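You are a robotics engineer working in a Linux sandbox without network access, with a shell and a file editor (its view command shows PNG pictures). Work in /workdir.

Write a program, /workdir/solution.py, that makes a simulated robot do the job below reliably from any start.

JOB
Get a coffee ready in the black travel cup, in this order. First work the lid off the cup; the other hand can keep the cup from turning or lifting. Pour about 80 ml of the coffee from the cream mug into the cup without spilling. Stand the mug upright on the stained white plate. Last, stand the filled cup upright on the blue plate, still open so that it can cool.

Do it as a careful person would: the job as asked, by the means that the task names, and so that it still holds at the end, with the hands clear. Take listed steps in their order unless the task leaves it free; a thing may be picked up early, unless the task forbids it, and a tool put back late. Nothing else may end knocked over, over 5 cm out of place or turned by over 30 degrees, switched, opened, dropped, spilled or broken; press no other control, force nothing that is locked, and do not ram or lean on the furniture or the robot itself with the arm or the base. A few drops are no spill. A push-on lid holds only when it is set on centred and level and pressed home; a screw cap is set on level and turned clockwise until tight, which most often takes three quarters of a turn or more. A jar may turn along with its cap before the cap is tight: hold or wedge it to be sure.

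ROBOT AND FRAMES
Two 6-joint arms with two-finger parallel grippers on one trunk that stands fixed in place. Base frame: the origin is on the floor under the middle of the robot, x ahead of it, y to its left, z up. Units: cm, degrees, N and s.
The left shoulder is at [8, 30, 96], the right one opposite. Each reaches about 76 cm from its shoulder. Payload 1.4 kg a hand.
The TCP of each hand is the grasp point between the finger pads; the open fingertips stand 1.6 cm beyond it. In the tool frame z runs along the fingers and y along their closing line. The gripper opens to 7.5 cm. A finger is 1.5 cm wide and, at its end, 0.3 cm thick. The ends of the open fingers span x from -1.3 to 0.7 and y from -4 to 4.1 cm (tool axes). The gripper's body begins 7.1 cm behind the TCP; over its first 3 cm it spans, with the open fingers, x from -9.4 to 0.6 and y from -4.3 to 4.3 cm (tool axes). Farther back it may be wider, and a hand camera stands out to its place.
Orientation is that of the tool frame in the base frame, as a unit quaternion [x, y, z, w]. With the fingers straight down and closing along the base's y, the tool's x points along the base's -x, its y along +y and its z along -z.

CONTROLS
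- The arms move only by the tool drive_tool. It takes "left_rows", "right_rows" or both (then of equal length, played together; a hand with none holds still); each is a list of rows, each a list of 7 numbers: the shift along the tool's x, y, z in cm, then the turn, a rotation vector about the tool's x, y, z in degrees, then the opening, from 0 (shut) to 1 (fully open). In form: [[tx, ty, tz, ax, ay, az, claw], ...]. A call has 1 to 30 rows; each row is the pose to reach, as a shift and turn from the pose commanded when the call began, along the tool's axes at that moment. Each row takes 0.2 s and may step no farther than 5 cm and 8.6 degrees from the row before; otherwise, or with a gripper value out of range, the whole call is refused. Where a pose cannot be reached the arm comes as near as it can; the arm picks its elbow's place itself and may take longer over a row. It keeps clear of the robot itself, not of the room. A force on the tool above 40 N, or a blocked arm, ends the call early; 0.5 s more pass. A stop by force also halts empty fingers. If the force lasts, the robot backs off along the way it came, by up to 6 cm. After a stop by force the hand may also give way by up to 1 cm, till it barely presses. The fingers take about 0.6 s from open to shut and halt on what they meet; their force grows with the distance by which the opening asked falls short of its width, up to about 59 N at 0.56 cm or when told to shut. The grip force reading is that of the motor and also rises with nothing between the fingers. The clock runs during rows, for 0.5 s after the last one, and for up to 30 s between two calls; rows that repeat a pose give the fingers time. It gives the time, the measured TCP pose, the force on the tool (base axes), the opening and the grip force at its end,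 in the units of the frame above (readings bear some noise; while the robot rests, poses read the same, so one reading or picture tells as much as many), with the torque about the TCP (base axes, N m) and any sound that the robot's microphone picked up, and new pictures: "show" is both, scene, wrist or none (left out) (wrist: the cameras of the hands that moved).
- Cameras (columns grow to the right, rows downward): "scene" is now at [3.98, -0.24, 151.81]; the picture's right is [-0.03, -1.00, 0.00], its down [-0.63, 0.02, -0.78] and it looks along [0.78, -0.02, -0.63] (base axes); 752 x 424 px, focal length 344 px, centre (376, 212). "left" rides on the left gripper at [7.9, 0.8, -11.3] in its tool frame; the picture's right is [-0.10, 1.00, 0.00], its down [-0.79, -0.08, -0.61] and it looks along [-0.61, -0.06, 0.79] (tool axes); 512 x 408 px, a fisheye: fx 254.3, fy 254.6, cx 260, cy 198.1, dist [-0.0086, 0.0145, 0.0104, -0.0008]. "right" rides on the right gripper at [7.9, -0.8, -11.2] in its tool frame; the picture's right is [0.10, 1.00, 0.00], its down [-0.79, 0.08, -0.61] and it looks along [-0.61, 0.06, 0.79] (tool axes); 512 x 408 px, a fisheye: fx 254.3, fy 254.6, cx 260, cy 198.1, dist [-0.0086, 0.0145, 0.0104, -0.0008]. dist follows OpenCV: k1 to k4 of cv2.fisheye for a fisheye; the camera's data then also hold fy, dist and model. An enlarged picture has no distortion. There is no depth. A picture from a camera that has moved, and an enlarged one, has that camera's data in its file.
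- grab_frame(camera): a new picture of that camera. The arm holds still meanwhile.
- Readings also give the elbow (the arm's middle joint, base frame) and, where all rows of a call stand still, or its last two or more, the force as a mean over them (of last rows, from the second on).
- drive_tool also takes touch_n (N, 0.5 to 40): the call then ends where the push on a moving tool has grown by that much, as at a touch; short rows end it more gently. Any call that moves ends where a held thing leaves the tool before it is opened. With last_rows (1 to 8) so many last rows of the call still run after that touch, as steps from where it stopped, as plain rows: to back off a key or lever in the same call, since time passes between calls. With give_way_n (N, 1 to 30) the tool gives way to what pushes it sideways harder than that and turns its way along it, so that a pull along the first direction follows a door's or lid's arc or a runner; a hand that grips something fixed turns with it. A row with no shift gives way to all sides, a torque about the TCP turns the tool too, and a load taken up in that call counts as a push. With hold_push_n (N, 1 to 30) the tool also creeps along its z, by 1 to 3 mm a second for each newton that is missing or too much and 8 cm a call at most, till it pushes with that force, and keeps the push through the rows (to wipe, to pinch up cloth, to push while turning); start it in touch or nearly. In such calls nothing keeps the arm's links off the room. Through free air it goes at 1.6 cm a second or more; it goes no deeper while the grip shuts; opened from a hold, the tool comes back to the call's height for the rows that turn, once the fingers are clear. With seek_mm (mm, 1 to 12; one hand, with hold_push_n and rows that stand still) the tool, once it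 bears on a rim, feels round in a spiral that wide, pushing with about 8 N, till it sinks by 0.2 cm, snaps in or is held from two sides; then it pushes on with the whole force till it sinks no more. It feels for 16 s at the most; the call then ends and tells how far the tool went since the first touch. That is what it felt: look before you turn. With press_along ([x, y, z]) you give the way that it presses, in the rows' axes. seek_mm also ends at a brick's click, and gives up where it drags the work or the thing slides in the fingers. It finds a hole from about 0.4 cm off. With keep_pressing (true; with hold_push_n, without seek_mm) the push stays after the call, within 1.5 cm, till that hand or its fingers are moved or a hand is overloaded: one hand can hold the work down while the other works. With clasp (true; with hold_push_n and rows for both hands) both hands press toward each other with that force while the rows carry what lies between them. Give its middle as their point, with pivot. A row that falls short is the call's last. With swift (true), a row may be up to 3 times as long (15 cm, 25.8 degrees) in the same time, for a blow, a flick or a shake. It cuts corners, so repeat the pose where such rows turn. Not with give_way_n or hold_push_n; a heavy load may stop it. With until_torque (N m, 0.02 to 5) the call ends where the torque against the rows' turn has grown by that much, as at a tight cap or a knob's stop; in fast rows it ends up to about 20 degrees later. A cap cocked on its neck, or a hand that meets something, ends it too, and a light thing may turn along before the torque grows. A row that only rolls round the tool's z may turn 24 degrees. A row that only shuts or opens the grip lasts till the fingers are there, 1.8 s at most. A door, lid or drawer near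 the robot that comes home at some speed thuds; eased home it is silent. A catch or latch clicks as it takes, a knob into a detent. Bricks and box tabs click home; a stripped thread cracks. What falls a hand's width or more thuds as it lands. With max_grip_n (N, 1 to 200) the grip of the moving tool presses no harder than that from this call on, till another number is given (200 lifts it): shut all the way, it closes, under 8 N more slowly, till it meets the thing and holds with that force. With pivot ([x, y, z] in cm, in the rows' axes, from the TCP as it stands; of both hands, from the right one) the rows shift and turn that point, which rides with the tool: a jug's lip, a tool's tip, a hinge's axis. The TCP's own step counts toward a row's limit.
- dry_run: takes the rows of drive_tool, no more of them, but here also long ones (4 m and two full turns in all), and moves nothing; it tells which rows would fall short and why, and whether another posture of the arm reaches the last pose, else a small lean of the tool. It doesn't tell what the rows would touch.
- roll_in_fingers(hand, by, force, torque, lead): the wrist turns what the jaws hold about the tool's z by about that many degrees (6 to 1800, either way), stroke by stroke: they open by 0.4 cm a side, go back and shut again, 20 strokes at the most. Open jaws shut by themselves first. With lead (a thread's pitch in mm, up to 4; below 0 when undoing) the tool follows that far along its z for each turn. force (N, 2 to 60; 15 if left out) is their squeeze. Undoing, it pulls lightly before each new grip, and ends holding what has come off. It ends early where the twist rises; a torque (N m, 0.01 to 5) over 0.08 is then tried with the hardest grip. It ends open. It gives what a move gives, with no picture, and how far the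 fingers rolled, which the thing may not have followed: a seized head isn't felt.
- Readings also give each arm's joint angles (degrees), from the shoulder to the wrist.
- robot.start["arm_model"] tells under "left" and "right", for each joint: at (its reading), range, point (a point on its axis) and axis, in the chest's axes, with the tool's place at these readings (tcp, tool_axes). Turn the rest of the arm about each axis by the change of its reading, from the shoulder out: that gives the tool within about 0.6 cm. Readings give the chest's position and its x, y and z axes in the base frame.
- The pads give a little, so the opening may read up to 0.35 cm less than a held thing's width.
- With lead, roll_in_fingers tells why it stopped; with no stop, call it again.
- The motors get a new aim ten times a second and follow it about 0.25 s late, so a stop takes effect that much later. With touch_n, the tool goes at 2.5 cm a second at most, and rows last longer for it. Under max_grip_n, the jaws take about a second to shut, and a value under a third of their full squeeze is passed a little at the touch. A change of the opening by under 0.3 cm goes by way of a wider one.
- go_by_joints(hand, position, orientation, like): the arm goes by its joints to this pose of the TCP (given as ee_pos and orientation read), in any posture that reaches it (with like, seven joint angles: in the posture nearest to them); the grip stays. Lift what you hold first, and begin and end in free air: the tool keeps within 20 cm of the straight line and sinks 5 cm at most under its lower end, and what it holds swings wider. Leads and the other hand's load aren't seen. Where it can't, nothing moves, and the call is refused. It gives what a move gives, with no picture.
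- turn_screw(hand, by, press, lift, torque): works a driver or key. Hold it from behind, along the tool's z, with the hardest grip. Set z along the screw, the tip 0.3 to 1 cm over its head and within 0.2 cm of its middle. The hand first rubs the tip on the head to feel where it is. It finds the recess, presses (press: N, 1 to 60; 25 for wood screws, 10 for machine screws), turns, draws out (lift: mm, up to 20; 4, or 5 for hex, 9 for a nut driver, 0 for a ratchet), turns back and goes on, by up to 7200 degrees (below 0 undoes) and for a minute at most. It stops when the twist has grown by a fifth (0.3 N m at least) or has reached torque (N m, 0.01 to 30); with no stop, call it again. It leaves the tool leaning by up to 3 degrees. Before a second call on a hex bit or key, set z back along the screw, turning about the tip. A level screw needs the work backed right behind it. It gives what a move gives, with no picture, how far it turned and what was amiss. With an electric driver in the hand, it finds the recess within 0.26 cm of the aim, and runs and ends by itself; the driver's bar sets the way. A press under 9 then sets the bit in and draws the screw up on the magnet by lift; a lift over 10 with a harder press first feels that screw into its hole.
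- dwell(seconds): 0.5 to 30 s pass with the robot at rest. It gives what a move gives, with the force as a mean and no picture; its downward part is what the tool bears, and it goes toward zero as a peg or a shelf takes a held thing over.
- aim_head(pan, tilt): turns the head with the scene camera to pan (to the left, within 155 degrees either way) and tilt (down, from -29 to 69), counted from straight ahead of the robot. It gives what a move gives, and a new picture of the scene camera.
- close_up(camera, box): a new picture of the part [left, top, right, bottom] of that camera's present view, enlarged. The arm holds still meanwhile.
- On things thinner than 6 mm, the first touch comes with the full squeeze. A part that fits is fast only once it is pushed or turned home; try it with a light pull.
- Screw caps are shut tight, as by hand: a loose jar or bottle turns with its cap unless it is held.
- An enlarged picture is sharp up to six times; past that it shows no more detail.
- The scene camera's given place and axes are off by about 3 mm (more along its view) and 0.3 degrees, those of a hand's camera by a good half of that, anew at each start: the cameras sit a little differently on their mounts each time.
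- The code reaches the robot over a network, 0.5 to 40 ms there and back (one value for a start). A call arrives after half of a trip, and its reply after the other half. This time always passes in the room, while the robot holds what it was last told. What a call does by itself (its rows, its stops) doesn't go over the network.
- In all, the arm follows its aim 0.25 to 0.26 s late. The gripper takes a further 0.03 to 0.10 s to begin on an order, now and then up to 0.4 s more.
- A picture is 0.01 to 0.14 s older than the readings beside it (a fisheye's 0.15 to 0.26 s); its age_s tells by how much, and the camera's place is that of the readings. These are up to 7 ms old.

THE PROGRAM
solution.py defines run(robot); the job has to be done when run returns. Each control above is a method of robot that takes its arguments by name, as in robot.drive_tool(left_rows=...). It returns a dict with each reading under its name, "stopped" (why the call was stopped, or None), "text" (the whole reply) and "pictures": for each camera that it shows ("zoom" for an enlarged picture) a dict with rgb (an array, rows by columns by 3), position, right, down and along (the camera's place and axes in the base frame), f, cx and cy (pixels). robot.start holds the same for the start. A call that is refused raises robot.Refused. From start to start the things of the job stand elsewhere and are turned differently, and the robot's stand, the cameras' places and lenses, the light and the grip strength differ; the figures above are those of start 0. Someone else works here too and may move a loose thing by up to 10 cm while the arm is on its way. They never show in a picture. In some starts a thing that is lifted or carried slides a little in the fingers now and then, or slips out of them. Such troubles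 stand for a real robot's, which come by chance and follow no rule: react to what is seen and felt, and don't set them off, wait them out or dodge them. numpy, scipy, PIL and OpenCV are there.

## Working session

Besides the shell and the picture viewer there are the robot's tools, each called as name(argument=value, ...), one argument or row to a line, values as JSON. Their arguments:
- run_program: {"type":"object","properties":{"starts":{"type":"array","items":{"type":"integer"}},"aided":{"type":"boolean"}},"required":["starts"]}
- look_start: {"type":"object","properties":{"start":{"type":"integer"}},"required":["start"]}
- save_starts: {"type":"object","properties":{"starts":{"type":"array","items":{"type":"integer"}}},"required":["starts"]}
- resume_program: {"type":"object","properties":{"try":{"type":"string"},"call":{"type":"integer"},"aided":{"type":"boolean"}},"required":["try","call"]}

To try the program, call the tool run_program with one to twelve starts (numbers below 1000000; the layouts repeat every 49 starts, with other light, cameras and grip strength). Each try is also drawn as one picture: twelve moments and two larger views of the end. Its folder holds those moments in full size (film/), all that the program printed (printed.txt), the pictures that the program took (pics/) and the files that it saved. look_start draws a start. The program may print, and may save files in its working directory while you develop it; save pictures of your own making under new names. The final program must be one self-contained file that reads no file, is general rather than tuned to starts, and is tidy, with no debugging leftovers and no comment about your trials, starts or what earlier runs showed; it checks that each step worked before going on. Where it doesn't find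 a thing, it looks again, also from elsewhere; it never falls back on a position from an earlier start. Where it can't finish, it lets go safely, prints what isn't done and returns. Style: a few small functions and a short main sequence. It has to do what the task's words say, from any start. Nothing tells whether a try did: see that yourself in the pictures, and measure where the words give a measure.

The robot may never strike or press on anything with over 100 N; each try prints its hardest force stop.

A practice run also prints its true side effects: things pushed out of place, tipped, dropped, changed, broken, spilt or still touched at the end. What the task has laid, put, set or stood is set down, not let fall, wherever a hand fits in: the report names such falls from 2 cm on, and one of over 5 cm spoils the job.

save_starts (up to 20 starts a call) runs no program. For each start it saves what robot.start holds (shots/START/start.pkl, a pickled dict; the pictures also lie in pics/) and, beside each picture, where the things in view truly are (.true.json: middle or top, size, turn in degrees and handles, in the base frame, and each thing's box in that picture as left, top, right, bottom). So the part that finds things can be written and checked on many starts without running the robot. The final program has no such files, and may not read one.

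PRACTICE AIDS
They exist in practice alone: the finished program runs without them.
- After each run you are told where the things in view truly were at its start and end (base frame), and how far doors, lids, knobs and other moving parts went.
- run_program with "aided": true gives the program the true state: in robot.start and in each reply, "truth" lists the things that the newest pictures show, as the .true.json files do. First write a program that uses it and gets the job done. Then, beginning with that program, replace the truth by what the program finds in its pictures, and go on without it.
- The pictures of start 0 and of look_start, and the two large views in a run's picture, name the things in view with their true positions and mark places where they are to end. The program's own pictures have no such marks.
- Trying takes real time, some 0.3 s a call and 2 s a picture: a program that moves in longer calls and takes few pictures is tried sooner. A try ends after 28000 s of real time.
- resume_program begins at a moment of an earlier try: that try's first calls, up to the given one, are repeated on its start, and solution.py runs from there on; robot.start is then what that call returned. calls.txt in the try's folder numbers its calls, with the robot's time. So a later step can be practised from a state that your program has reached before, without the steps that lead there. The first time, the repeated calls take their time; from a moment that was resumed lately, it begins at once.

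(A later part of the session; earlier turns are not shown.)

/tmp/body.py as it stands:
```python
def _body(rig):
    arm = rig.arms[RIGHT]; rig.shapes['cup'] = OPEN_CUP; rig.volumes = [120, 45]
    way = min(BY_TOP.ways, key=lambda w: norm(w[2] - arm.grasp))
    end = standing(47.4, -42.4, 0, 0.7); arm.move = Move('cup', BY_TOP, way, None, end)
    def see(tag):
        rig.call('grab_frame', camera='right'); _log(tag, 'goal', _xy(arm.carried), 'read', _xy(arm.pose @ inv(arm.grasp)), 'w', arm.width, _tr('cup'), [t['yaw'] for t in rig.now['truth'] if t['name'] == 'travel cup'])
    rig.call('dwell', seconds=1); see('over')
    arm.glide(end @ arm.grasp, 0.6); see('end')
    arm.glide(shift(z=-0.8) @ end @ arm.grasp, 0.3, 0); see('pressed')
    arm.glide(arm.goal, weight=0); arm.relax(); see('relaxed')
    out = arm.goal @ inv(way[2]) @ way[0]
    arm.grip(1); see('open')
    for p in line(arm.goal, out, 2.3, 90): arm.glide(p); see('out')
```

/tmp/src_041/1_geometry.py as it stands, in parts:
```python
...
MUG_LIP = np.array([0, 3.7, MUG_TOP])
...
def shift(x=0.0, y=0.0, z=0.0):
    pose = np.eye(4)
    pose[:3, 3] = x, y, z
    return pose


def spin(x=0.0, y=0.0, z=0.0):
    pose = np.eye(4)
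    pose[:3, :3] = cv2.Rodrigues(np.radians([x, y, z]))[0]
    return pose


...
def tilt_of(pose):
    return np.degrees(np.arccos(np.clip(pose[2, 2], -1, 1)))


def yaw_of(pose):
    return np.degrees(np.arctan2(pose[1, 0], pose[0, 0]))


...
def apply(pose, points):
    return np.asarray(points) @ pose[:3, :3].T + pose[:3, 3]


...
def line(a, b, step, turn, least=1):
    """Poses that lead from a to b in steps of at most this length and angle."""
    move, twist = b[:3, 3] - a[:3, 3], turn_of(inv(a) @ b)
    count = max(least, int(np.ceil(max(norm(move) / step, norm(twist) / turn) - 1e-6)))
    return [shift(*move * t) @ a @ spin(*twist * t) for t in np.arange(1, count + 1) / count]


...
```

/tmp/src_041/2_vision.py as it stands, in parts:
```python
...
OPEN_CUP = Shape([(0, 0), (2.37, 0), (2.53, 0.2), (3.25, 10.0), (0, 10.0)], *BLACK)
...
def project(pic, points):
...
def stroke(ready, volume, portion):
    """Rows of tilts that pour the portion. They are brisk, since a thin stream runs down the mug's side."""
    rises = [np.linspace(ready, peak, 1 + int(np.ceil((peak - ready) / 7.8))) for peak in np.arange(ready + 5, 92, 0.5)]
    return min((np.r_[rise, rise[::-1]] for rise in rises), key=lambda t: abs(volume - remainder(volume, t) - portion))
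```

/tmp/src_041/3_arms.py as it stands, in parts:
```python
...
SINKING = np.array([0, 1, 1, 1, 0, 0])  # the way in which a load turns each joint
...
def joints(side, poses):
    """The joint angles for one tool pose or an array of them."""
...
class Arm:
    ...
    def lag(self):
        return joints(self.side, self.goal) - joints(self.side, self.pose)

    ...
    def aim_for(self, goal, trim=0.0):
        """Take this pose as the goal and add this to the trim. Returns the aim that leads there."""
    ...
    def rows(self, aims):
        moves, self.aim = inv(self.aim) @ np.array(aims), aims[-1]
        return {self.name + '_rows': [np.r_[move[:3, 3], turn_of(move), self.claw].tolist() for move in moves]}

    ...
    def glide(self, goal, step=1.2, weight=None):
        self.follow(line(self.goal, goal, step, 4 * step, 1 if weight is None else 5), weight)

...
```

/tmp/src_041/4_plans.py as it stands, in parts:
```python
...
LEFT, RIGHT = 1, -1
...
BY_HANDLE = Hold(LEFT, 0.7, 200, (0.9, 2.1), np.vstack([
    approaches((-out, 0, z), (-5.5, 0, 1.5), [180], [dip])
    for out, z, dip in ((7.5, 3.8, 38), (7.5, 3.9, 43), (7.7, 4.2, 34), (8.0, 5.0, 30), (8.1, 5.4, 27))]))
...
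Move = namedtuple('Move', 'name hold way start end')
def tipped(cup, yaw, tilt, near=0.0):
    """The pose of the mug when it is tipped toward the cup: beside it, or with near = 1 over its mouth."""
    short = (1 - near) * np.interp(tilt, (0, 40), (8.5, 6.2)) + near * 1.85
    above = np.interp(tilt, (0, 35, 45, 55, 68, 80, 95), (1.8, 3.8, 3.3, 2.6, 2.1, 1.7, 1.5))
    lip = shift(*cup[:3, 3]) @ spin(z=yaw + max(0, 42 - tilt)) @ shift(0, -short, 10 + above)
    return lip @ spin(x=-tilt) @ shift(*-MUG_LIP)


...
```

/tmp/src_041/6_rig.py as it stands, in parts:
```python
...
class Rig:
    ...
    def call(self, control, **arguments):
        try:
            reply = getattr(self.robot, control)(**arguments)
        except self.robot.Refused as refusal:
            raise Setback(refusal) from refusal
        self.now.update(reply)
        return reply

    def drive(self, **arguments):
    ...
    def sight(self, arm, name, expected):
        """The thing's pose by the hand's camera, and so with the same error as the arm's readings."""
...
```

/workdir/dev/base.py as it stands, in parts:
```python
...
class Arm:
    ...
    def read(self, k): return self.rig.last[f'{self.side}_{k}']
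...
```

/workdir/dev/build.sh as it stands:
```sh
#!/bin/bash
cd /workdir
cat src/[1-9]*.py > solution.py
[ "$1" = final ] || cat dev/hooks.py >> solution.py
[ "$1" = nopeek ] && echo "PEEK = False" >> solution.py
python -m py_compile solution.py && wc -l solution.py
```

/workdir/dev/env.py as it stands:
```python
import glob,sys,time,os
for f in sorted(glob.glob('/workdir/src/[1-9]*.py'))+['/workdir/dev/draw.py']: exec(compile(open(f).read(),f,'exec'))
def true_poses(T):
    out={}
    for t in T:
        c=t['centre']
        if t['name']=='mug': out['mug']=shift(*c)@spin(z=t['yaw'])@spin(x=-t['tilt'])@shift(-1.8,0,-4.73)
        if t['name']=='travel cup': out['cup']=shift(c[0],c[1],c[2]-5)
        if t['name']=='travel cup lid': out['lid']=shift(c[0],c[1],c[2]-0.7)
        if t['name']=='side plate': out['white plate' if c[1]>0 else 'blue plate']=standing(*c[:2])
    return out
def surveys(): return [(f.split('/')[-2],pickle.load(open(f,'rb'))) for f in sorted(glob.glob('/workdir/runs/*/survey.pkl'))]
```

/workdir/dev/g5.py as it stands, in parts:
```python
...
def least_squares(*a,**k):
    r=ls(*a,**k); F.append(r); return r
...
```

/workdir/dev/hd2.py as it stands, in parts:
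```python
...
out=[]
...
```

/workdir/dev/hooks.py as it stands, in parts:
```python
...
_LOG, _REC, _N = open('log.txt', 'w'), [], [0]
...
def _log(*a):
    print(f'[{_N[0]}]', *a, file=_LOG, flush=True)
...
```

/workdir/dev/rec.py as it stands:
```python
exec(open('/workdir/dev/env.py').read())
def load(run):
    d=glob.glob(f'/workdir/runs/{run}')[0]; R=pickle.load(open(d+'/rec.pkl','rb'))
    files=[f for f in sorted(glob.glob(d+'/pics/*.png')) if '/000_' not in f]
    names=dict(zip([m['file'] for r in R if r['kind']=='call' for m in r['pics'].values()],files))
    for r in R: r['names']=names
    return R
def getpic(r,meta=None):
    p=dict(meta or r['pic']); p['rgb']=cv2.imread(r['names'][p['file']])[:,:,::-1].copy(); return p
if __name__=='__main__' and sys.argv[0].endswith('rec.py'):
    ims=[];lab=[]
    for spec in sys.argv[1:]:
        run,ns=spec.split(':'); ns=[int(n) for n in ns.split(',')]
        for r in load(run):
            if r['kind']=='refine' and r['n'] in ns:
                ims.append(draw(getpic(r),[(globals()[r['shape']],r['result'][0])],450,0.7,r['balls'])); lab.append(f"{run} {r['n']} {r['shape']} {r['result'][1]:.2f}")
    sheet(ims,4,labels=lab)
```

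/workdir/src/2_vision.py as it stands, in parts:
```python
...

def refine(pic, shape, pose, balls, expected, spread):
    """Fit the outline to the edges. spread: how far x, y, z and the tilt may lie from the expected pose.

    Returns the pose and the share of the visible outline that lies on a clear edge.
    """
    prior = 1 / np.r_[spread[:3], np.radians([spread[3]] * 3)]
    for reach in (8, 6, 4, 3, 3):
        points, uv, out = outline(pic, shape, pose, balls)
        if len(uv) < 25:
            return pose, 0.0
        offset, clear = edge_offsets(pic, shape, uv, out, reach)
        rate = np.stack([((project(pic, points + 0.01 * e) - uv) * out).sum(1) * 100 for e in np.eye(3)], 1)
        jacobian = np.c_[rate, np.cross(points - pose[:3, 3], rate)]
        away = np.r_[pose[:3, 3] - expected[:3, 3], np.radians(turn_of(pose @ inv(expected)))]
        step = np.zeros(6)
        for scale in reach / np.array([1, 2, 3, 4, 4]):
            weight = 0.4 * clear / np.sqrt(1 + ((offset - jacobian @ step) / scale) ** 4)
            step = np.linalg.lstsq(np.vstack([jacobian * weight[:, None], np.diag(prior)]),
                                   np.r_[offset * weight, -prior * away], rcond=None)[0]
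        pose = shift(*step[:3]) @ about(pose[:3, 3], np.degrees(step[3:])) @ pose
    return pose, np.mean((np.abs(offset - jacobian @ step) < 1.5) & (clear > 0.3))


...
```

View /workdir/runs/042_start108/film.png

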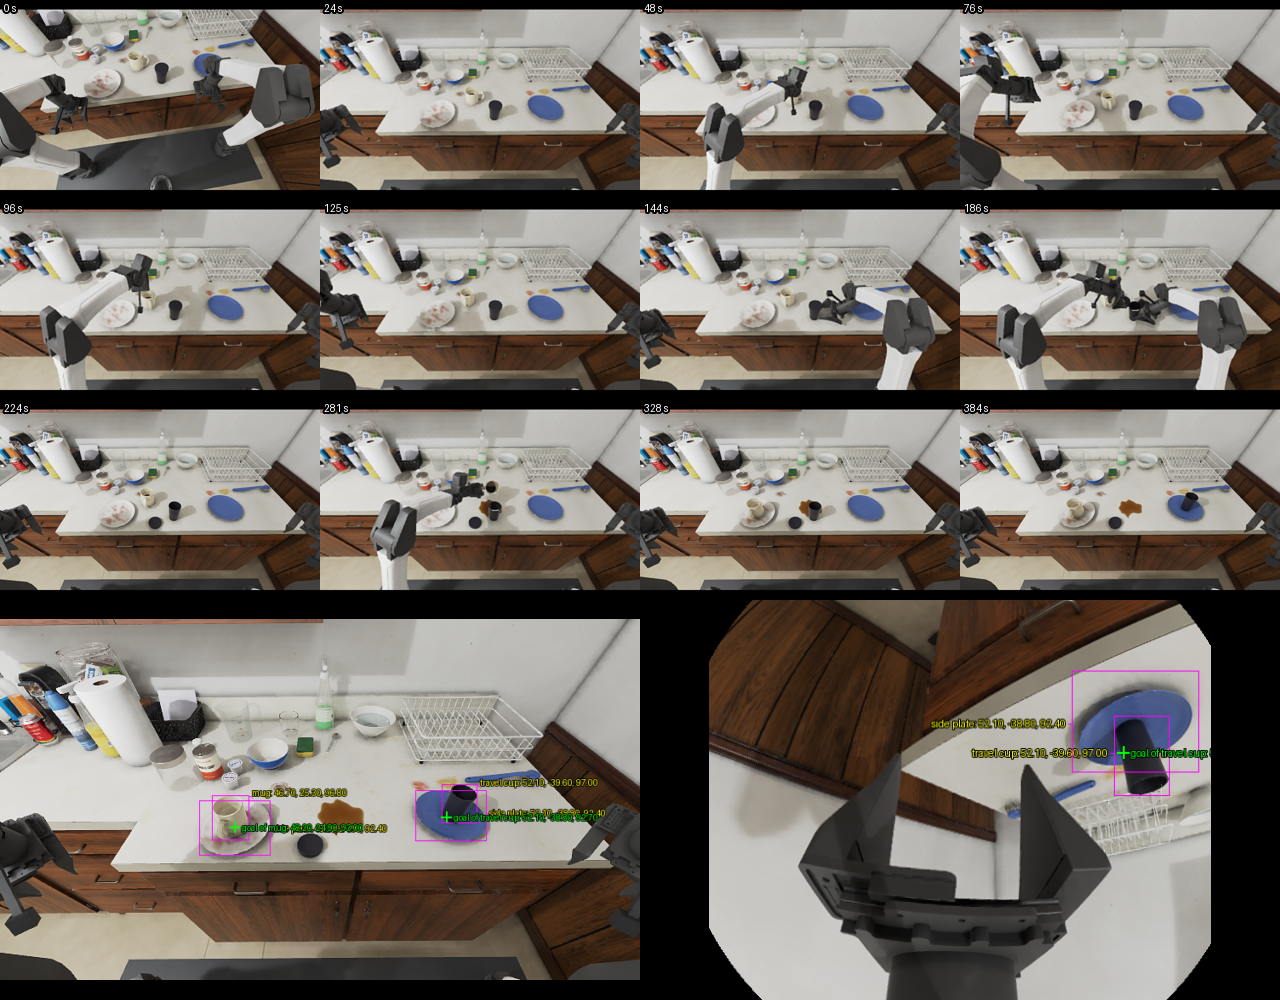

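```bash
cd /workdir && cat dev/mkres.py; cat dev/pic.py; sed -n 155,168p runs/042_start108/calls.txt | cut -c1-150; python dev/pic.py 380 042_start108:159,160,164,167
```

```text
"""mkres.py RUN N body.py : solution.py that restores the rig of call N and runs _body(rig)."""
exec(open('/workdir/dev/rec.py').read())
run,N,body=sys.argv[1],int(sys.argv[2]),sys.argv[3]
R=[r for r in pickle.load(open(f'/workdir/runs/{run}/rec.pkl','rb')) if r['kind']=='call']
r=[x for x in R if x['n']==N][0]; nx=[x for x in R if x['n']==N+1][0]; wide=[x for x in R if x['n']<=N and x['control']=='aim_head'][-1]['pics']['scene']
L=lambda v: v.tolist() if isinstance(v,np.ndarray) else {k:L(x) for k,x in v.items()} if isinstance(v,dict) else float(v) if isinstance(v,np.floating) else v
os.system('/workdir/dev/build.sh '+(sys.argv[4] if len(sys.argv)>4 else ''))
open('/workdir/solution.py','a').write(f'''
def _run(robot):
    rig = Rig(robot); _RIG[:] = [rig]
    A = lambda v: np.array(v) if isinstance(v, list) else v
    for arm in rig.arms.values():
        for k, v in {L(r['arms'])}[arm.name].items(): k == 'pose' or setattr(arm, k, A(v))
    rig.room = Room({r['edge']}, {{k: A(v) for k, v in {L(nx['room'])}.items()}})
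    rig.wide = {{k: A(v) for k, v in {L(wide)}.items()}}; rig.wide['rgb'] = np.zeros((424, 752, 3), np.uint8)
    for arm in rig.arms.values(): arm.claw = 0 if rig.now[arm.name + '_grasp_force'] > 20 else 1; arm.weight_at = apply(arm.load, [0, 0, 4]) if arm.load is not None else arm.weight_at
    _body(rig)
'''+open(body).read())
exec(open('/workdir/dev/rec.py').read())
ims=[];lab=[]
for spec in sys.argv[2:]:
    run,ns=spec.split(':'); names=load(run)[0]['names']
    for n in ns.split(','):
        f=[v for k,v in names.items() if int(k[:3])==int(n)][0]; im=cv2.imread(f); h=int(sys.argv[1])
        im=cv2.resize(im,(im.shape[1]*h//im.shape[0],h),interpolation=cv2.INTER_AREA); w=h*5//4; x=(im.shape[1]-w)//2; im=im[:,x:x+w].copy()
        cv2.putText(im,f'{run} {n}',(3,12),0,0.45,(0,0,255),1); ims.append(im)
c=min(len(ims),1500//ims[0].shape[1]); ims+=[0*ims[0]]*(-len(ims)%c)
cv2.imwrite('/workdir/pics/m.png',np.vstack([np.hstack(ims[i:i+c]) for i in range(0,len(ims),c)]))
155 270.3 s dwell
156 270.3 s close_up
157 272.2 s drive_tool
158 274.2 s dwell
159 274.2 s close_up
160 274.4 s close_up
161 280.6 s drive_tool
162 282.5 s drive_tool
163 284.5 s dwell
164 284.6 s close_up
165 286.4 s drive_tool
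166 288.5 s dwell
167 288.5 s close_up
168 290.7 s drive_tool
```

View /workdir/pics/m.png

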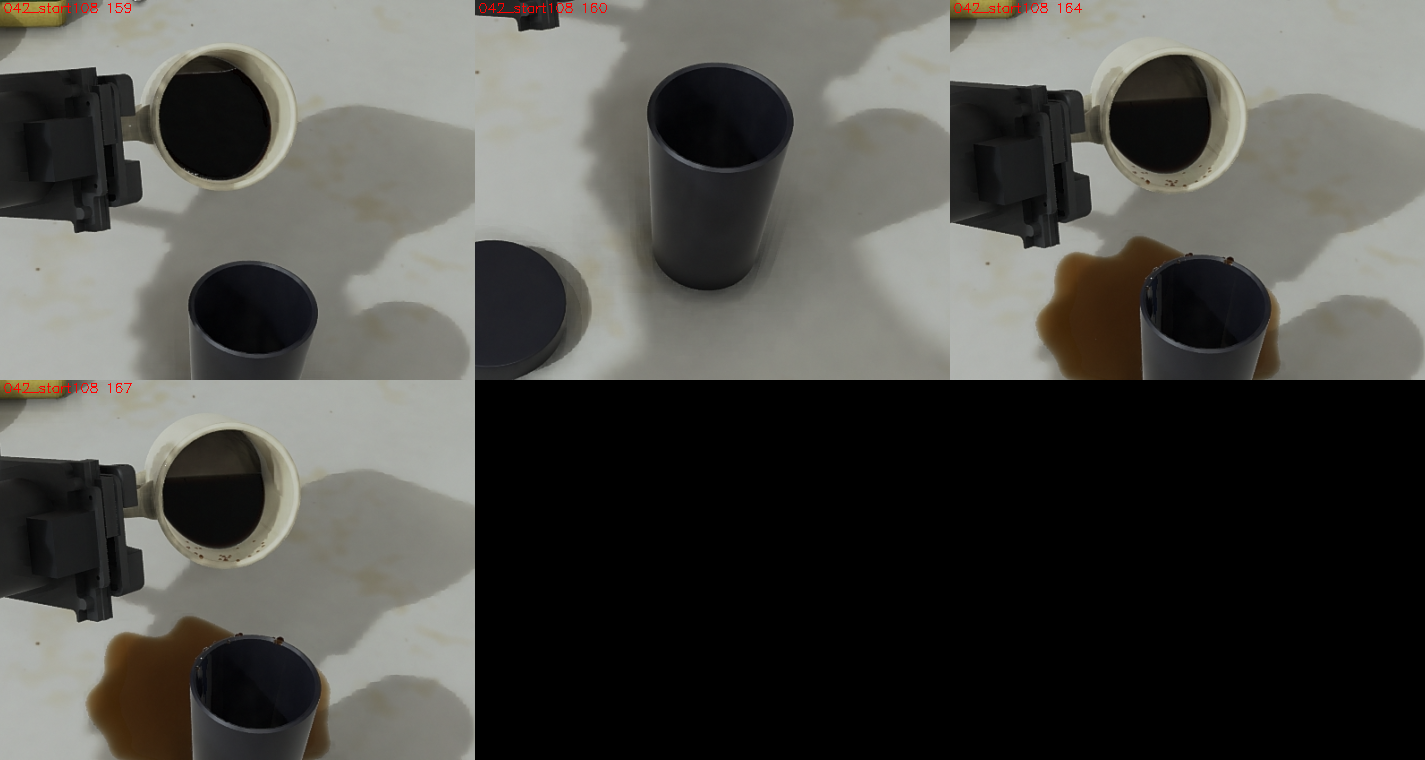

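```bash
cd /workdir; cat dev/rec.py; cat > dev/q1.py <<'EOF'
exec(open('/workdir/dev/rec.py').read())
import glob,re
ims=[]
for d in sorted(glob.glob('/workdir/runs/04[12]_*')+glob.glob('/workdir/runs/039_*')):
    run=os.path.basename(d); log=open(d+'/log.txt').read()
    n=int(re.findall(r'\[(\d+)\] stroke',log)[0])
    R=pickle.load(open(d+'/rec.pkl','rb'))
    C={r['n']:r for r in R if r['kind']=='call'}
    g=[r for r in R if r['kind']=='gauge' and r['n']>n][0]
    g0=[r for r in R if r['kind']=='gauge' and r['n']<=n][-1]
    cup=C[n]['room']['cup']; a=C[n]['arms']['left']
    yaw=round(yaw_of(g0['expected']))
    q=[joints(1,tipped(cup,yaw,t,1)@a['grasp']).round().astype(int) for t in (52,83)]
    F=inv(shift(*cup[:3,3])@spin(z=yaw))
    d0=apply(F@g0['result'][0],MUG_LIP)-apply(F@g0['expected'],MUG_LIP)
    print(run[4:],cup[:2,3].round(),yaw,q[0],q[1],'lip off',d0.round(1))
    names=load(run)[0]['names']; f=[v for k,v in names.items() if int(k[:3])==g['n']][0]; im=cv2.imread(f)
    u,v=project(g['pic'],apply(cup,[0,0,10])).astype(int)
    im=cv2.copyMakeBorder(im,200,200,200,200,0)[v+200-75:v+200+75,u+200-90:u+200+90]
    im=(255*(im/255.)**0.5).astype(np.uint8)
    cv2.putText(im,run[9:],(3,12),0,0.45,(0,0,255),1); ims.append(im)
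c=8; ims+=[0*ims[0]]*(-len(ims)%c)
cv2.imwrite('/workdir/pics/m.png',np.vstack([np.hstack(ims[i:i+c]) for i in range(0,len(ims),c)]))
EOF
python dev/q1.py
```

```text
exec(open('/workdir/dev/env.py').read())
def load(run):
    d=glob.glob(f'/workdir/runs/{run}')[0]; R=pickle.load(open(d+'/rec.pkl','rb'))
    files=[f for f in sorted(glob.glob(d+'/pics/*.png')) if '/000_' not in f]
    names=dict(zip([m['file'] for r in R if r['kind']=='call' for m in r['pics'].values()],files))
    for r in R: r['names']=names
    return R
def getpic(r,meta=None):
    p=dict(meta or r['pic']); p['rgb']=cv2.imread(r['names'][p['file']])[:,:,::-1].copy(); return p
if __name__=='__main__' and sys.argv[0].endswith('rec.py'):
    ims=[];lab=[]
    for spec in sys.argv[1:]:
        run,ns=spec.split(':'); ns=[int(n) for n in ns.split(',')]
        for r in load(run):
            if r['kind']=='refine' and r['n'] in ns:
                ims.append(draw(getpic(r),[(globals()[r['shape']],r['result'][0])],450,0.7,r['balls'])); lab.append(f"{run} {r['n']} {r['shape']} {r['result'][1]:.2f}")
    sheet(ims,4,labels=lab)
start30 [43. -0.] 110 [-26   2 122 -12 -11  63] [-30   3 136 -46  -2  85] lip off [-0.  -0.3 -0.1]
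start31 [49. -9.] 105 [-29  21  99  -8 -15  64] [-32  21 114 -41  -7  85] lip off [ 0.3  0.2 -0.2]
start32 [ 46. -18.] 100 [-43  30  85  -6  -3  62] [-46  31 101 -42   4  86] lip off [ 0.3 -0.5 -0.2]
start33 [41. -5.] 100 [-28   3 118 -11 -21  66] [-32   3 134 -44 -14  85] lip off [-0.1 -0.3 -0. ]
start34 [52. -2.] 105 [-21  20  99  -8 -21  68] [-24  20 116 -44 -15  86] lip off [ 0.   0.3 -0.1]
start35 [46.  4.] 115 [-19   7 114  -4 -11  63] [-23   6 130 -37  -1  83] lip off [0.1 0.3 0.1]
start36 [ 42. -20.] 95 [-45  26  84   2 -10  64] [-49  22 105 -33   0  87] lip off [-0.1  0.1  0. ]
start37 [ 40. -10.] 95 [-35  12 111 -13 -20  67] [-38  13 125 -46 -13  87] lip off [ 0.1  0.2 -0.1]
start38 [52. -3.] 105 [-21  25  94  -4 -23  66] [-24  23 110 -37 -15  84] lip off [ 0.1  0.1 -0.1]
start69 [42. -6.] 100 [-34   3 112  -4 -13  66] [-40   1 133 -42  -3  87] lip off [0.1 0.2 0. ]
start70 [ 48. -10.] 95 [-31  25  90  -3 -19  67] [-35  22 110 -40 -12  86] lip off [-0.  -0.1  0. ]
start71 [52. -4.] 105 [-25  23  87   7 -13  64] [-29  19 110 -32  -3  82] lip off [-0.1  0.4 -0.2]
start72 [ 49. -10.] 100 [-33  25  90  -7 -13  66] [-36  25 108 -43  -6  87] lip off [-0.1 -0.1  0.5]
start73 [ 42. -12.] 95 [-38  15 105 -10 -14  65] [-42  16 122 -46  -7  86] lip off [-0.  -0.   0.2]
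start74 [44. -9.] 95 [-34  14 104  -7 -17  69] [-38  13 123 -45  -9  89] lip off [-0.   0.2  0.1]
start75 [48. -6.] 100 [-26  18 101  -5 -22  65] [-29  16 118 -40 -15  84] lip off [ 0.1 -0.4 -0.2]
start76 [41.  1.] 110 [-25  -2 127 -10 -11  67] [-29  -1 140 -44  -2  87] lip off [-0.   0.2 -0.3]
start77 [50. -3.] 105 [-23  16 106 -16 -21  66] [-25  18 121 -50 -16  86] lip off [-0.1 -0.2 -0. ]
start78 [51. -8.] 100 [-29  26  87  -3 -17  68] [-32  23 108 -40 -10  87] lip off [ 0.2  0.3 -0.3]
start80 [ 49. -10.] 105 [-34  24  90  -1  -6  63] [-38  23 108 -37   3  85] lip off [-0.2 -0.1  0.3]
start82 [41. -4.] 100 [-29   3 119 -11 -21  65] [-32   4 135 -45 -13  85] lip off [-0.1 -0.2 -0. ]
start100 [48. -3.] 105 [-25  15 104  -6 -15  66] [-29  15 121 -42  -7  85] lip off [ 0.2 -0.3 -0.3]
start101 [50. -6.] 100 [-25  20  98  -8 -24  68] [-27  20 115 -44 -18  87] lip off [ 0.2 -0.5 -0.1]
start102 [44. -1.] 105 [-27   8 113  -4 -11  64] [-30   8 129 -41  -2  83] lip off [ 0.1 -0.  -0.1]
start103 [44. -2.] 105 [-24   5 117 -12 -18  67] [-28   5 133 -47 -11  87] lip off [ 0.  -0.2 -0.1]
start104 [42.  2.] 110 [-27  -7 126  -9  -9  65] [-33  -6 144 -47   1  87] lip off [ 0.2 -0.1  0.2]
start105 [ 50. -16.] 105 [-37  34  74   7  -6  60] [-41  30  94 -28   5  83] lip off [ 0.   0.5 -0.5]
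start106 [42. -6.] 100 [-33   5 115 -11 -15  65] [-37   7 132 -48  -7  86] lip off [ 0.1 -0.5 -0.2]
start107 [42.  2.] 110 [-22  -1 123  -7 -16  62] [-26  -1 138 -41  -6  82] lip off [-0.  -0.3 -0.1]
start108 [46. -8.] 95 [-29  21 101 -11 -23  68] [-31  22 116 -46 -18  86] lip off [ 0.4 -0.1  0.2]
start109 [41. -1.] 105 [-24  -4 123  -8 -24  64] [-29  -6 140 -40 -15  84] lip off [-0. -0.  0.]
start98 [56. -9.] 115 [-31  33  80  -1   0  60] [-34  33  96 -35   9  84] lip off [ 0.2 -0.3  0.2]
start99 [ 49. -10.] 95 [-28  31  83   2 -26  68] [-31  28 101 -32 -19  85] lip off [-0.1 -0.  -0.1]
```

View /workdir/pics/m.png

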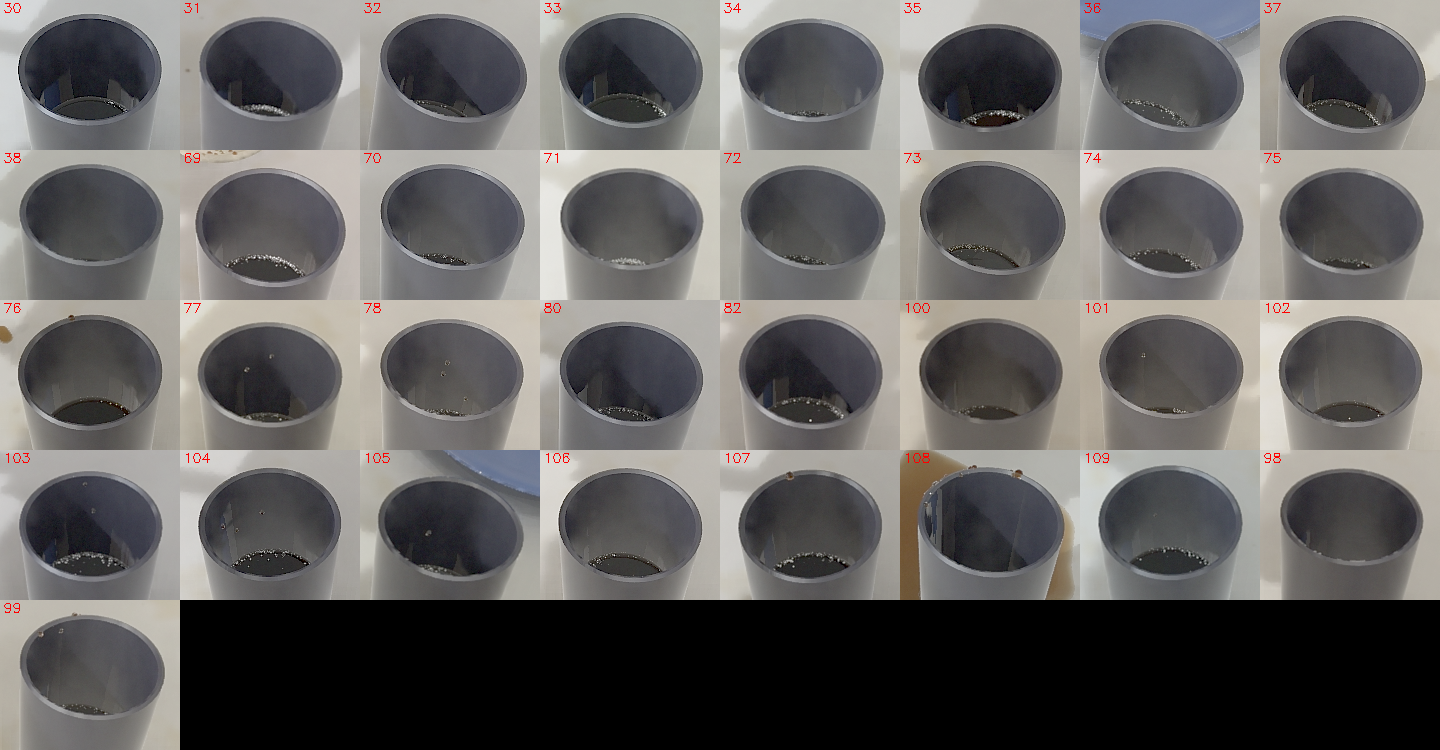

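```bash
cd /workdir && cat > dev/b20.py <<'EOF'
def _look(rig, arm, tag, yaw):
    r = rig.now
    m = [t for t in r['truth'] if t['name'] == 'mug']
    F = inv(shift(*rig.room.poses['cup'][:3, 3]) @ spin(z=yaw))
    _log(tag, 'goal', apply(F @ arm.carried, MUG_LIP), 'read', apply(F @ arm.pose @ inv(arm.grasp), MUG_LIP), 'lag', arm.lag.round(1), m)
    _REC.append(dict(kind='look', tag=tag, F=F, mug=m, goal=arm.goal, pose=arm.pose, grasp=arm.grasp))
def _body(rig):
    arm, yaw = rig.arms[LEFT], 95
    arm.push = SINKING
    rig.call('grab_frame', camera='scene'); _look(rig, arm, 'ready', yaw)
    def go(rows, tag, w=None):
        goals = [tipped(rig.room.poses['cup'], yaw, *row) @ arm.grasp for row in rows]
        ws = np.linspace(arm.weight, w or arm.weight, len(goals) + 1)[1:]; aims = [arm.aim]
        for g, arm.weight in zip(goals, ws): aims += line(aims[-1], arm.aim_for(g), 4.8, 8.5)
        rig.drive(**arm.rows(aims[1:]), show='scene'); _look(rig, arm, tag, yaw)
    tilts = stroke(52, 118.3, 80); n = len(tilts) // 2
    go([(52, near) for near in (0.06, 0.2, 0.4, 0.6, 0.8, 0.94, 1)], 'ramp', 4.25)
    go([(t, 1) for t in tilts[:n]], 'peak', 4.08)
    go([(t, 1) for t in tilts[n:]], 'back', 3.9)
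    go([(52, near) for near in (1, 0.8, 0.4, 0.06, 0)], 'out', 3.7)
EOF
python dev/mkres.py 042_start108 160 dev/b20.py nopeek
```

```text
1418 solution.py
```

resume_program(
  try="042_start108",
  call=160,
  aided=true,
)

```text
start 108: the program ran to its end; ended at 282 s after 5 calls; force stops 0; side effects: used mug tipped; spilled 27 ml or g; used mug is still touched; something was spilt; picture: runs/043_start108/film.png
truly, at the start (base frame, cm): travel cup middle [46.3, -7.9, 96.4], turned 108.0 degrees; mug middle [58.4, 3.4, 96.1], turned -94.0 degrees; side plate middle [48.2, 24.9, 92.4], turned -134.0 degrees; side plate middle [52.1, -38.8, 92.4], turned 98.0 degrees; travel cup lid middle [46.3, -7.9, 101.0], turned 108.0 degrees; coffee drawer middle [57.6, -43.5, 75.9], slid to 0.0 (shut 0.0, open 38.0); utensil drawer middle [57.6, 21.5, 75.9], slid to 0.0 (shut 0.0, open 38.0); coffee pod middle [66.5, 30.5, 93.6], turned -90.0 degrees; pod jar middle [69.0, 49.0, 97.5], turned -28.0 degrees; pod jar lid middle [69.0, 49.0, 102.8], turned -28.0 degrees; food can middle [73.0, 39.0, 96.8], turned -90.0 degrees
truly, at the end (base frame, cm): travel cup middle [45.9, -7.5, 96.4], turned 110.0 degrees; mug middle [59.7, -4.7, 103.1], turned 97.0 degrees; side plate middle [48.2, 24.9, 92.4], turned -134.0 degrees; side plate middle [52.1, -38.8, 92.4], turned 98.0 degrees; travel cup lid middle [41.9, 3.0, 92.1], turned 163.0 degrees; cereal bowl middle [79.0, 19.0, 94.8], turned -90.0 degrees; sponge middle [88.0, 6.0, 93.0]; coffee pod middle [66.5, 30.5, 93.6], turned -90.0 degrees; utensil drawer middle [57.6, 21.5, 75.9], slid to 0.0 (shut 0.0, open 38.0); coffee pod middle [74.0, 30.5, 93.6], turned -50.0 degrees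; teaspoon middle [93.0, -5.0, 92.1], turned -20.0 degrees; can lid middle [73.0, 39.0, 102.4], turned -90.0 degrees; food can middle [73.0, 39.0, 96.8], turned -90.0 degrees; tumbler middle [100.0, 13.0, 96.0], turned -90.0 degrees
truly, parts that move: coffee drawer slides from 0 (shut) to 380 (open) mm: 0 at the start, 0 to 0 on the way, 0 at the end; utensil drawer slides from 0 (shut) to 380 (open) mm: 0 at the start, 0 to 0 on the way, 0 at the end
```

```bash
cd /workdir && cat runs/043_start108/log.txt | cut -c1-700; ls runs/043_start108/pics; grep -l "handles" dev/*.py | head
```

```text
[1] ready goal [ 0.04 -6.01 13.  ] read [ 0.43 -6.3  12.97] lag [-0.6 -0.  -0.2  0.3  0.4  0.3] [{'name': 'mug', 'centre': [59.4, -4.5, 102.6], 'size': [11.6, 7.8, 9.5], 'yaw': 97.0, 'tilt': 52, 'foot_top_z': [96.3, 108.9], 'handles': [[58.1, 0.8, 102.8]]}]
[1] stroke [ 52.  118.3  80. ] peak 83.0
[2] ramp goal [ 0.   -1.85 12.81] read [ 0.26 -2.32 12.7 ] lag [-0.5 -0.4 -0.   0.6  0.1  0.5] [{'name': 'mug', 'centre': [55.6, -4.8, 102.1], 'size': [11.6, 7.8, 9.5], 'yaw': 97.0, 'tilt': 52, 'foot_top_z': [95.8, 108.5], 'handles': [[54.3, 0.5, 102.3]]}]
[3] peak goal [ 0.   -1.85 11.66] read [ 0.31 -2.33 12.29] lag [-0.5  0.1  0.1  0.9 -0.3  0.4] [{'name': 'mug', 'centre': [55.1, -4.8, 105.8], 'size': [11.6, 7.8, 9.5], 'yaw': 95.0, 'tilt': 83, 'foot_top_z': [101.0, 110.6], 'handles': [[53.9, 0.4, 105.5]]}]
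[4] back goal [ 0.   -1.85 12.81] read [ 0.18 -2.26 13.65] lag [-0.6  0.1  0.2  1.3  0.6  0.3] [{'name': 'mug', 'centre': [55.4, -5.2, 103.4], 'size': [11.6, 7.8, 9.5], 'yaw': 96.0, 'tilt': 53, 'foot_top_z': [97.0, 109.8], 'handles': [[54.2, 0.1, 103.5]]}]
[5] out goal [ 0.   -6.2  12.81] read [ 0.28 -6.59 13.39] lag [-0.5  0.2 -0.2  1.3  0.1  0.3] [{'name': 'mug', 'centre': [59.7, -4.7, 103.1], 'size': [11.6, 7.8, 9.5], 'yaw': 97.0, 'tilt': 53, 'foot_top_z': [96.7, 109.5], 'handles': [[58.5, 0.5, 103.2]]}]
[5] END real 54 sim 281.5
191_zoom.json
191_zoom.png
192_scene.json
192_scene.png
193_scene.json
193_scene.png
194_scene.json
194_scene.png
195_scene.json
195_scene.png
196_scene.json
196_scene.png
dev/layouts.py
```

```bash
cd /workdir && cat dev/env.py | head -30; cat > dev/q2.py <<'EOF'
exec(open('/workdir/dev/rec.py').read())
import re
def true_mug(m,guess):
    c,h=np.array(m['centre']),np.array(m['handles'][0])
    def P(x): return shift(*x[:3])@guess@spin(*x[3:])
    def f(x):
        p=P(x); return np.r_[apply(p,[1.84,0,4.75])-c,apply(p,[7.2,0,5.5])-h,(tilt_of(p)-m['tilt'])/10]
    r=least_squares(f,np.zeros(6)); return P(r.x),r.cost
if __name__=='__main__' and sys.argv[0].endswith('q2.py'):
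  E=[]
  for d in sorted(glob.glob('/workdir/runs/029_*')+glob.glob('/workdir/runs/03[27]_*')):
    run=os.path.basename(d); log=open(d+'/log.txt').read()
    s=re.findall(r'\[(\d+)\] stroke',log)
    if not s: continue
    n=int(s[0]); R=pickle.load(open(d+'/rec.pkl','rb'))
    C={r['n']:r for r in R if r['kind']=='call'}
    G=[r for r in R if r['kind']=='gauge' and n-16<r['n']<=n]; out=[]
    cup=C[n]['room']['cup']; F=inv(spin(z=round(yaw_of(G[-1]['expected']))))
    for g in G:
        m=[t for t in C[g['n']]['truth'] if t['name']=='mug'][0]
        T,cost=true_mug(m,g['result'][0])
        out.append((apply(F@T,MUG_LIP)-apply(F@g['result'][0],MUG_LIP),apply(F@T,MUG_LIP)-apply(F@g['expected'],MUG_LIP)))
    tc=[t for r in C.values() if r['n']<=n for t in r['truth'] or [] if t['name']=='travel cup'][-1]['centre']
    print(run,'first vs plan',out[0][1].round(1),'z err',np.round([o[0][2] for o in out],1),'last',out[-1][0].round(1),'cup',apply(F,np.array(tc)-cup[:3,3])[:2].round(1))
    E.append(np.r_[out[0][1],out[-1][0]])
  print(np.mean(E,0).round(2),np.std(E,0).round(2))
EOF
python dev/q2.py | sed -e 's/  */ /g'
```

```text
import glob,sys,time,os
for f in sorted(glob.glob('/workdir/src/[1-9]*.py'))+['/workdir/dev/draw.py']: exec(compile(open(f).read(),f,'exec'))
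def true_poses(T):
    out={}
    for t in T:
        c=t['centre']
        if t['name']=='mug': out['mug']=shift(*c)@spin(z=t['yaw'])@spin(x=-t['tilt'])@shift(-1.8,0,-4.73)
        if t['name']=='travel cup': out['cup']=shift(c[0],c[1],c[2]-5)
        if t['name']=='travel cup lid': out['lid']=shift(c[0],c[1],c[2]-0.7)
        if t['name']=='side plate': out['white plate' if c[1]>0 else 'blue plate']=standing(*c[:2])
    return out
def surveys(): return [(f.split('/')[-2],pickle.load(open(f,'rb'))) for f in sorted(glob.glob('/workdir/runs/*/survey.pkl'))]
029_start114 first vs plan [-0.2 1.1 -0.8] z err [-0.3 -0. -0.3 -0.3] last [-0.6 -0.1 -0.3] cup [-0.6 -0.4]
029_start13 first vs plan [-0.8 0.2 -1.2] z err [-0. 0. -0. -0.1] last [-0.4 -1.1 -0.1] cup [-0.3 -0.6]
029_start17 first vs plan [ 0.8 0.5 -1.2] z err [-0.8 -0.7 -1. -1.1 -1. ] last [ 0.6 -0.1 -1. ] cup [0.6 0.7]
029_start18 first vs plan [-0.6 -0.2 0.1] z err [-0.1 -0.5 -0.7 -1. -1. ] last [-0.4 -1.2 -1. ] cup [-0.3 -0.5]
029_start19 first vs plan [ 0. -0.5 -0.1] z err [0. 0.2 0.1 0.3] last [0.6 0.1 0.3] cup [ 0.4 -0.2]
029_start49 first vs plan [-0.7 -1.4 -0.5] z err [-0.1 -0. 0.1 -0.1 0.2] last [-0.2 -1. 0.2] cup [-0.4 -1.1]
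029_start54 first vs plan [ 0.3 1.1 -0.5] z err [ 0. -0.4 -0.7 -1. ] last [-0.6 -0.8 -1. ] cup [-0.3 0.3]
029_start56 first vs plan [-0.2 0.8 -0.4] z err [-0.1 -0. -0. -0.2 -0.1] last [ 0. -0.3 -0.1] cup [-0. 0.]
029_start57 first vs plan [-0.4 0.7 -0.9] z err [-0.1 -0.1 0.1 -0.1] last [-0.4 -0.2 -0.1] cup [-0.3 -0.2]
029_start59 first vs plan [-0.5 -0.7 -0.4] z err [ 0. 0. 0.1 -0.2] last [ 0.4 -0.8 -0.2] cup [ 0.5 -0.6]
029_start63 first vs plan [-1.2 -0.3 0.1] z err [-0.6 -0.6 -0.9 -0.8] last [-0.3 -0.6 -0.8] cup [-0.2 -0.7]
029_start9 first vs plan [-1.5 -0.6 -0.1] z err [-0.3 -0.3 -0.4 -0.3] last [-0.3 -0.8 -0.3] cup [-0.3 -0.3]
032_start50 first vs plan [-0.7 0.7 0.6] z err [ 0.1 -0.2 -0.5 -0.5] last [ 0. -0.8 -0.5] cup [ 0.1 -1. ]
032_start52 first vs plan [ 0.6 -0.1 -0.7] z err [-0.2 -0.4 -0.7 -0.9] last [-0. -1.2 -0.9] cup [ 0.2 -0.6]
032_start53 first vs plan [-0.6 -0.1 0.6] z err [-0.9 -0.8 -1.1 -0.9] last [-0.6 -0.5 -0.9] cup [-0.3 0. ]
032_start55 first vs plan [-1. -0.4 -2. ] z err [-1.1 -0.6 -0.2 -0.4] last [-0. -0.7 -0.4] cup [ 0. -0.6]
032_start58 first vs plan [-1. -0.6 0.2] z err [-0. -0.1 -0.2 -0.5] last [-0.1 -0.8 -0.5] cup [-0.1 -0.2]
032_start60 first vs plan [-0.9 -0.1 -0.9] z err [-0.7 -0.7 -0.2 -0.2] last [ 0.1 0. -0.2] cup [-0.1 -0.1]
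032_start61 first vs plan [-0.8 -0. -0.2] z err [ 0.2 0.3 0. -0.1] last [-0.4 -0.7 -0.1] cup [-0.7 -0.7]
032_start62 first vs plan [-0.9 0.3 -0.8] z err [0.1 0.3 0.2 0.2] last [-0.2 -0.5 0.2] cup [-0.2 -0.6]
032_start64 first vs plan [-0.6 0.2 -2.1] z err [-0.2 0.2 0.2 0.1] last [-0.2 -0.8 0.1] cup [-0.5 -0.8]
032_start66 first vs plan [-0.2 0.3 -0.9] z err [-0.4 -0.3 0.1 -0.2] last [-0.3 -0.2 -0.2] cup [-0. 0.2]
032_start67 first vs plan [-0.3 1.1 -0.7] z err [ 0. -0.5 -0.4 -0.7] last [-0.1 -0.4 -0.7] cup [-0. -0.4]
037_start0 first vs plan [-0.8 -0.6 0. ] z err [-0.5 -0.6 -0.6 -0.6] last [-0.4 -0.7 -0.6] cup [-0.5 -0.8]
037_start1 first vs plan [-1. 0.1 -0.8] z err [-0.4 -0.3 -0.9 -0.5] last [-0.5 -0.2 -0.5] cup [-0.4 -0. ]
037_start114 first vs plan [-0.2 1. -1.2] z err [-0.1 -0. -0.2 -0.1] last [-0.6 -0. -0.1] cup [-0.3 0.1]
037_start18 first vs plan [-0.5 0.2 -0.2] z err [-0.1 -0.4 -0.6 -0.9 -1.1] last [-0.6 -1.5 -1.1] cup [-0.4 -0.9]
037_start20 first vs plan [ 1.4 0.6 -0.6] z err [-0.4 0.1 0.2 0.4] last [0.5 0.2 0.4] cup [ 0. -0.4]
037_start21 first vs plan [-0.4 -0.8 -2.3] z err [-0.8 -0.8 -0.2 -0.5 -0.3] last [-0.2 0.1 -0.3] cup [-0.2 -0.2]
037_start25 first vs plan [-0.6 0.4 -0.5] z err [-0.4 -0.6 -0.9 -0.8] last [-0.4 -1.5 -0.8] cup [-0.2 -0.8]
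037_start3 first vs plan [-0.2 0.5 -0.8] z err [0.2 0.1 0.3 0.5 0.1] last [-0.2 -0.3 0.1] cup [-0. -0.3]
037_start61 first vs plan [-1.2 -0.7 -0.7] z err [ 0. 0.1 -0. -0.1] last [-0.5 -0.7 -0.1] cup [-0.6 -0.6]
[-0.47 0.09 -0.62 -0.19 -0.57 -0.36] [0.6 0.63 0.68 0.34 0.45 0.41]
```

```bash
cd /workdir && cat > dev/b21.py <<'EOF'
def _body(rig):
    arm, yaw = rig.arms[LEFT], 95
    arm.push = SINKING; rig.shapes['cup'] = OPEN_CUP
    arm.move = Move('mug', BY_HANDLE, None, None, None)
    for tilt in (52, 38):
        if tilt != 52: arm.glide(tipped(rig.room.poses['cup'], yaw, tilt) @ arm.grasp, 0.7)
        try:
            seen = rig.sight(arm, 'cup', rig.room.poses['cup'])
            _log('lip in cup', apply(spin(z=-yaw) @ inv(seen) @ arm.pose @ arm.load, MUG_LIP), [t for t in rig.now['truth'] if t['name'] == 'mug'])
        except Setback: pass
EOF
python dev/mkres.py 042_start108 160 dev/b21.py nopeek
```

```text
1418 solution.py
```

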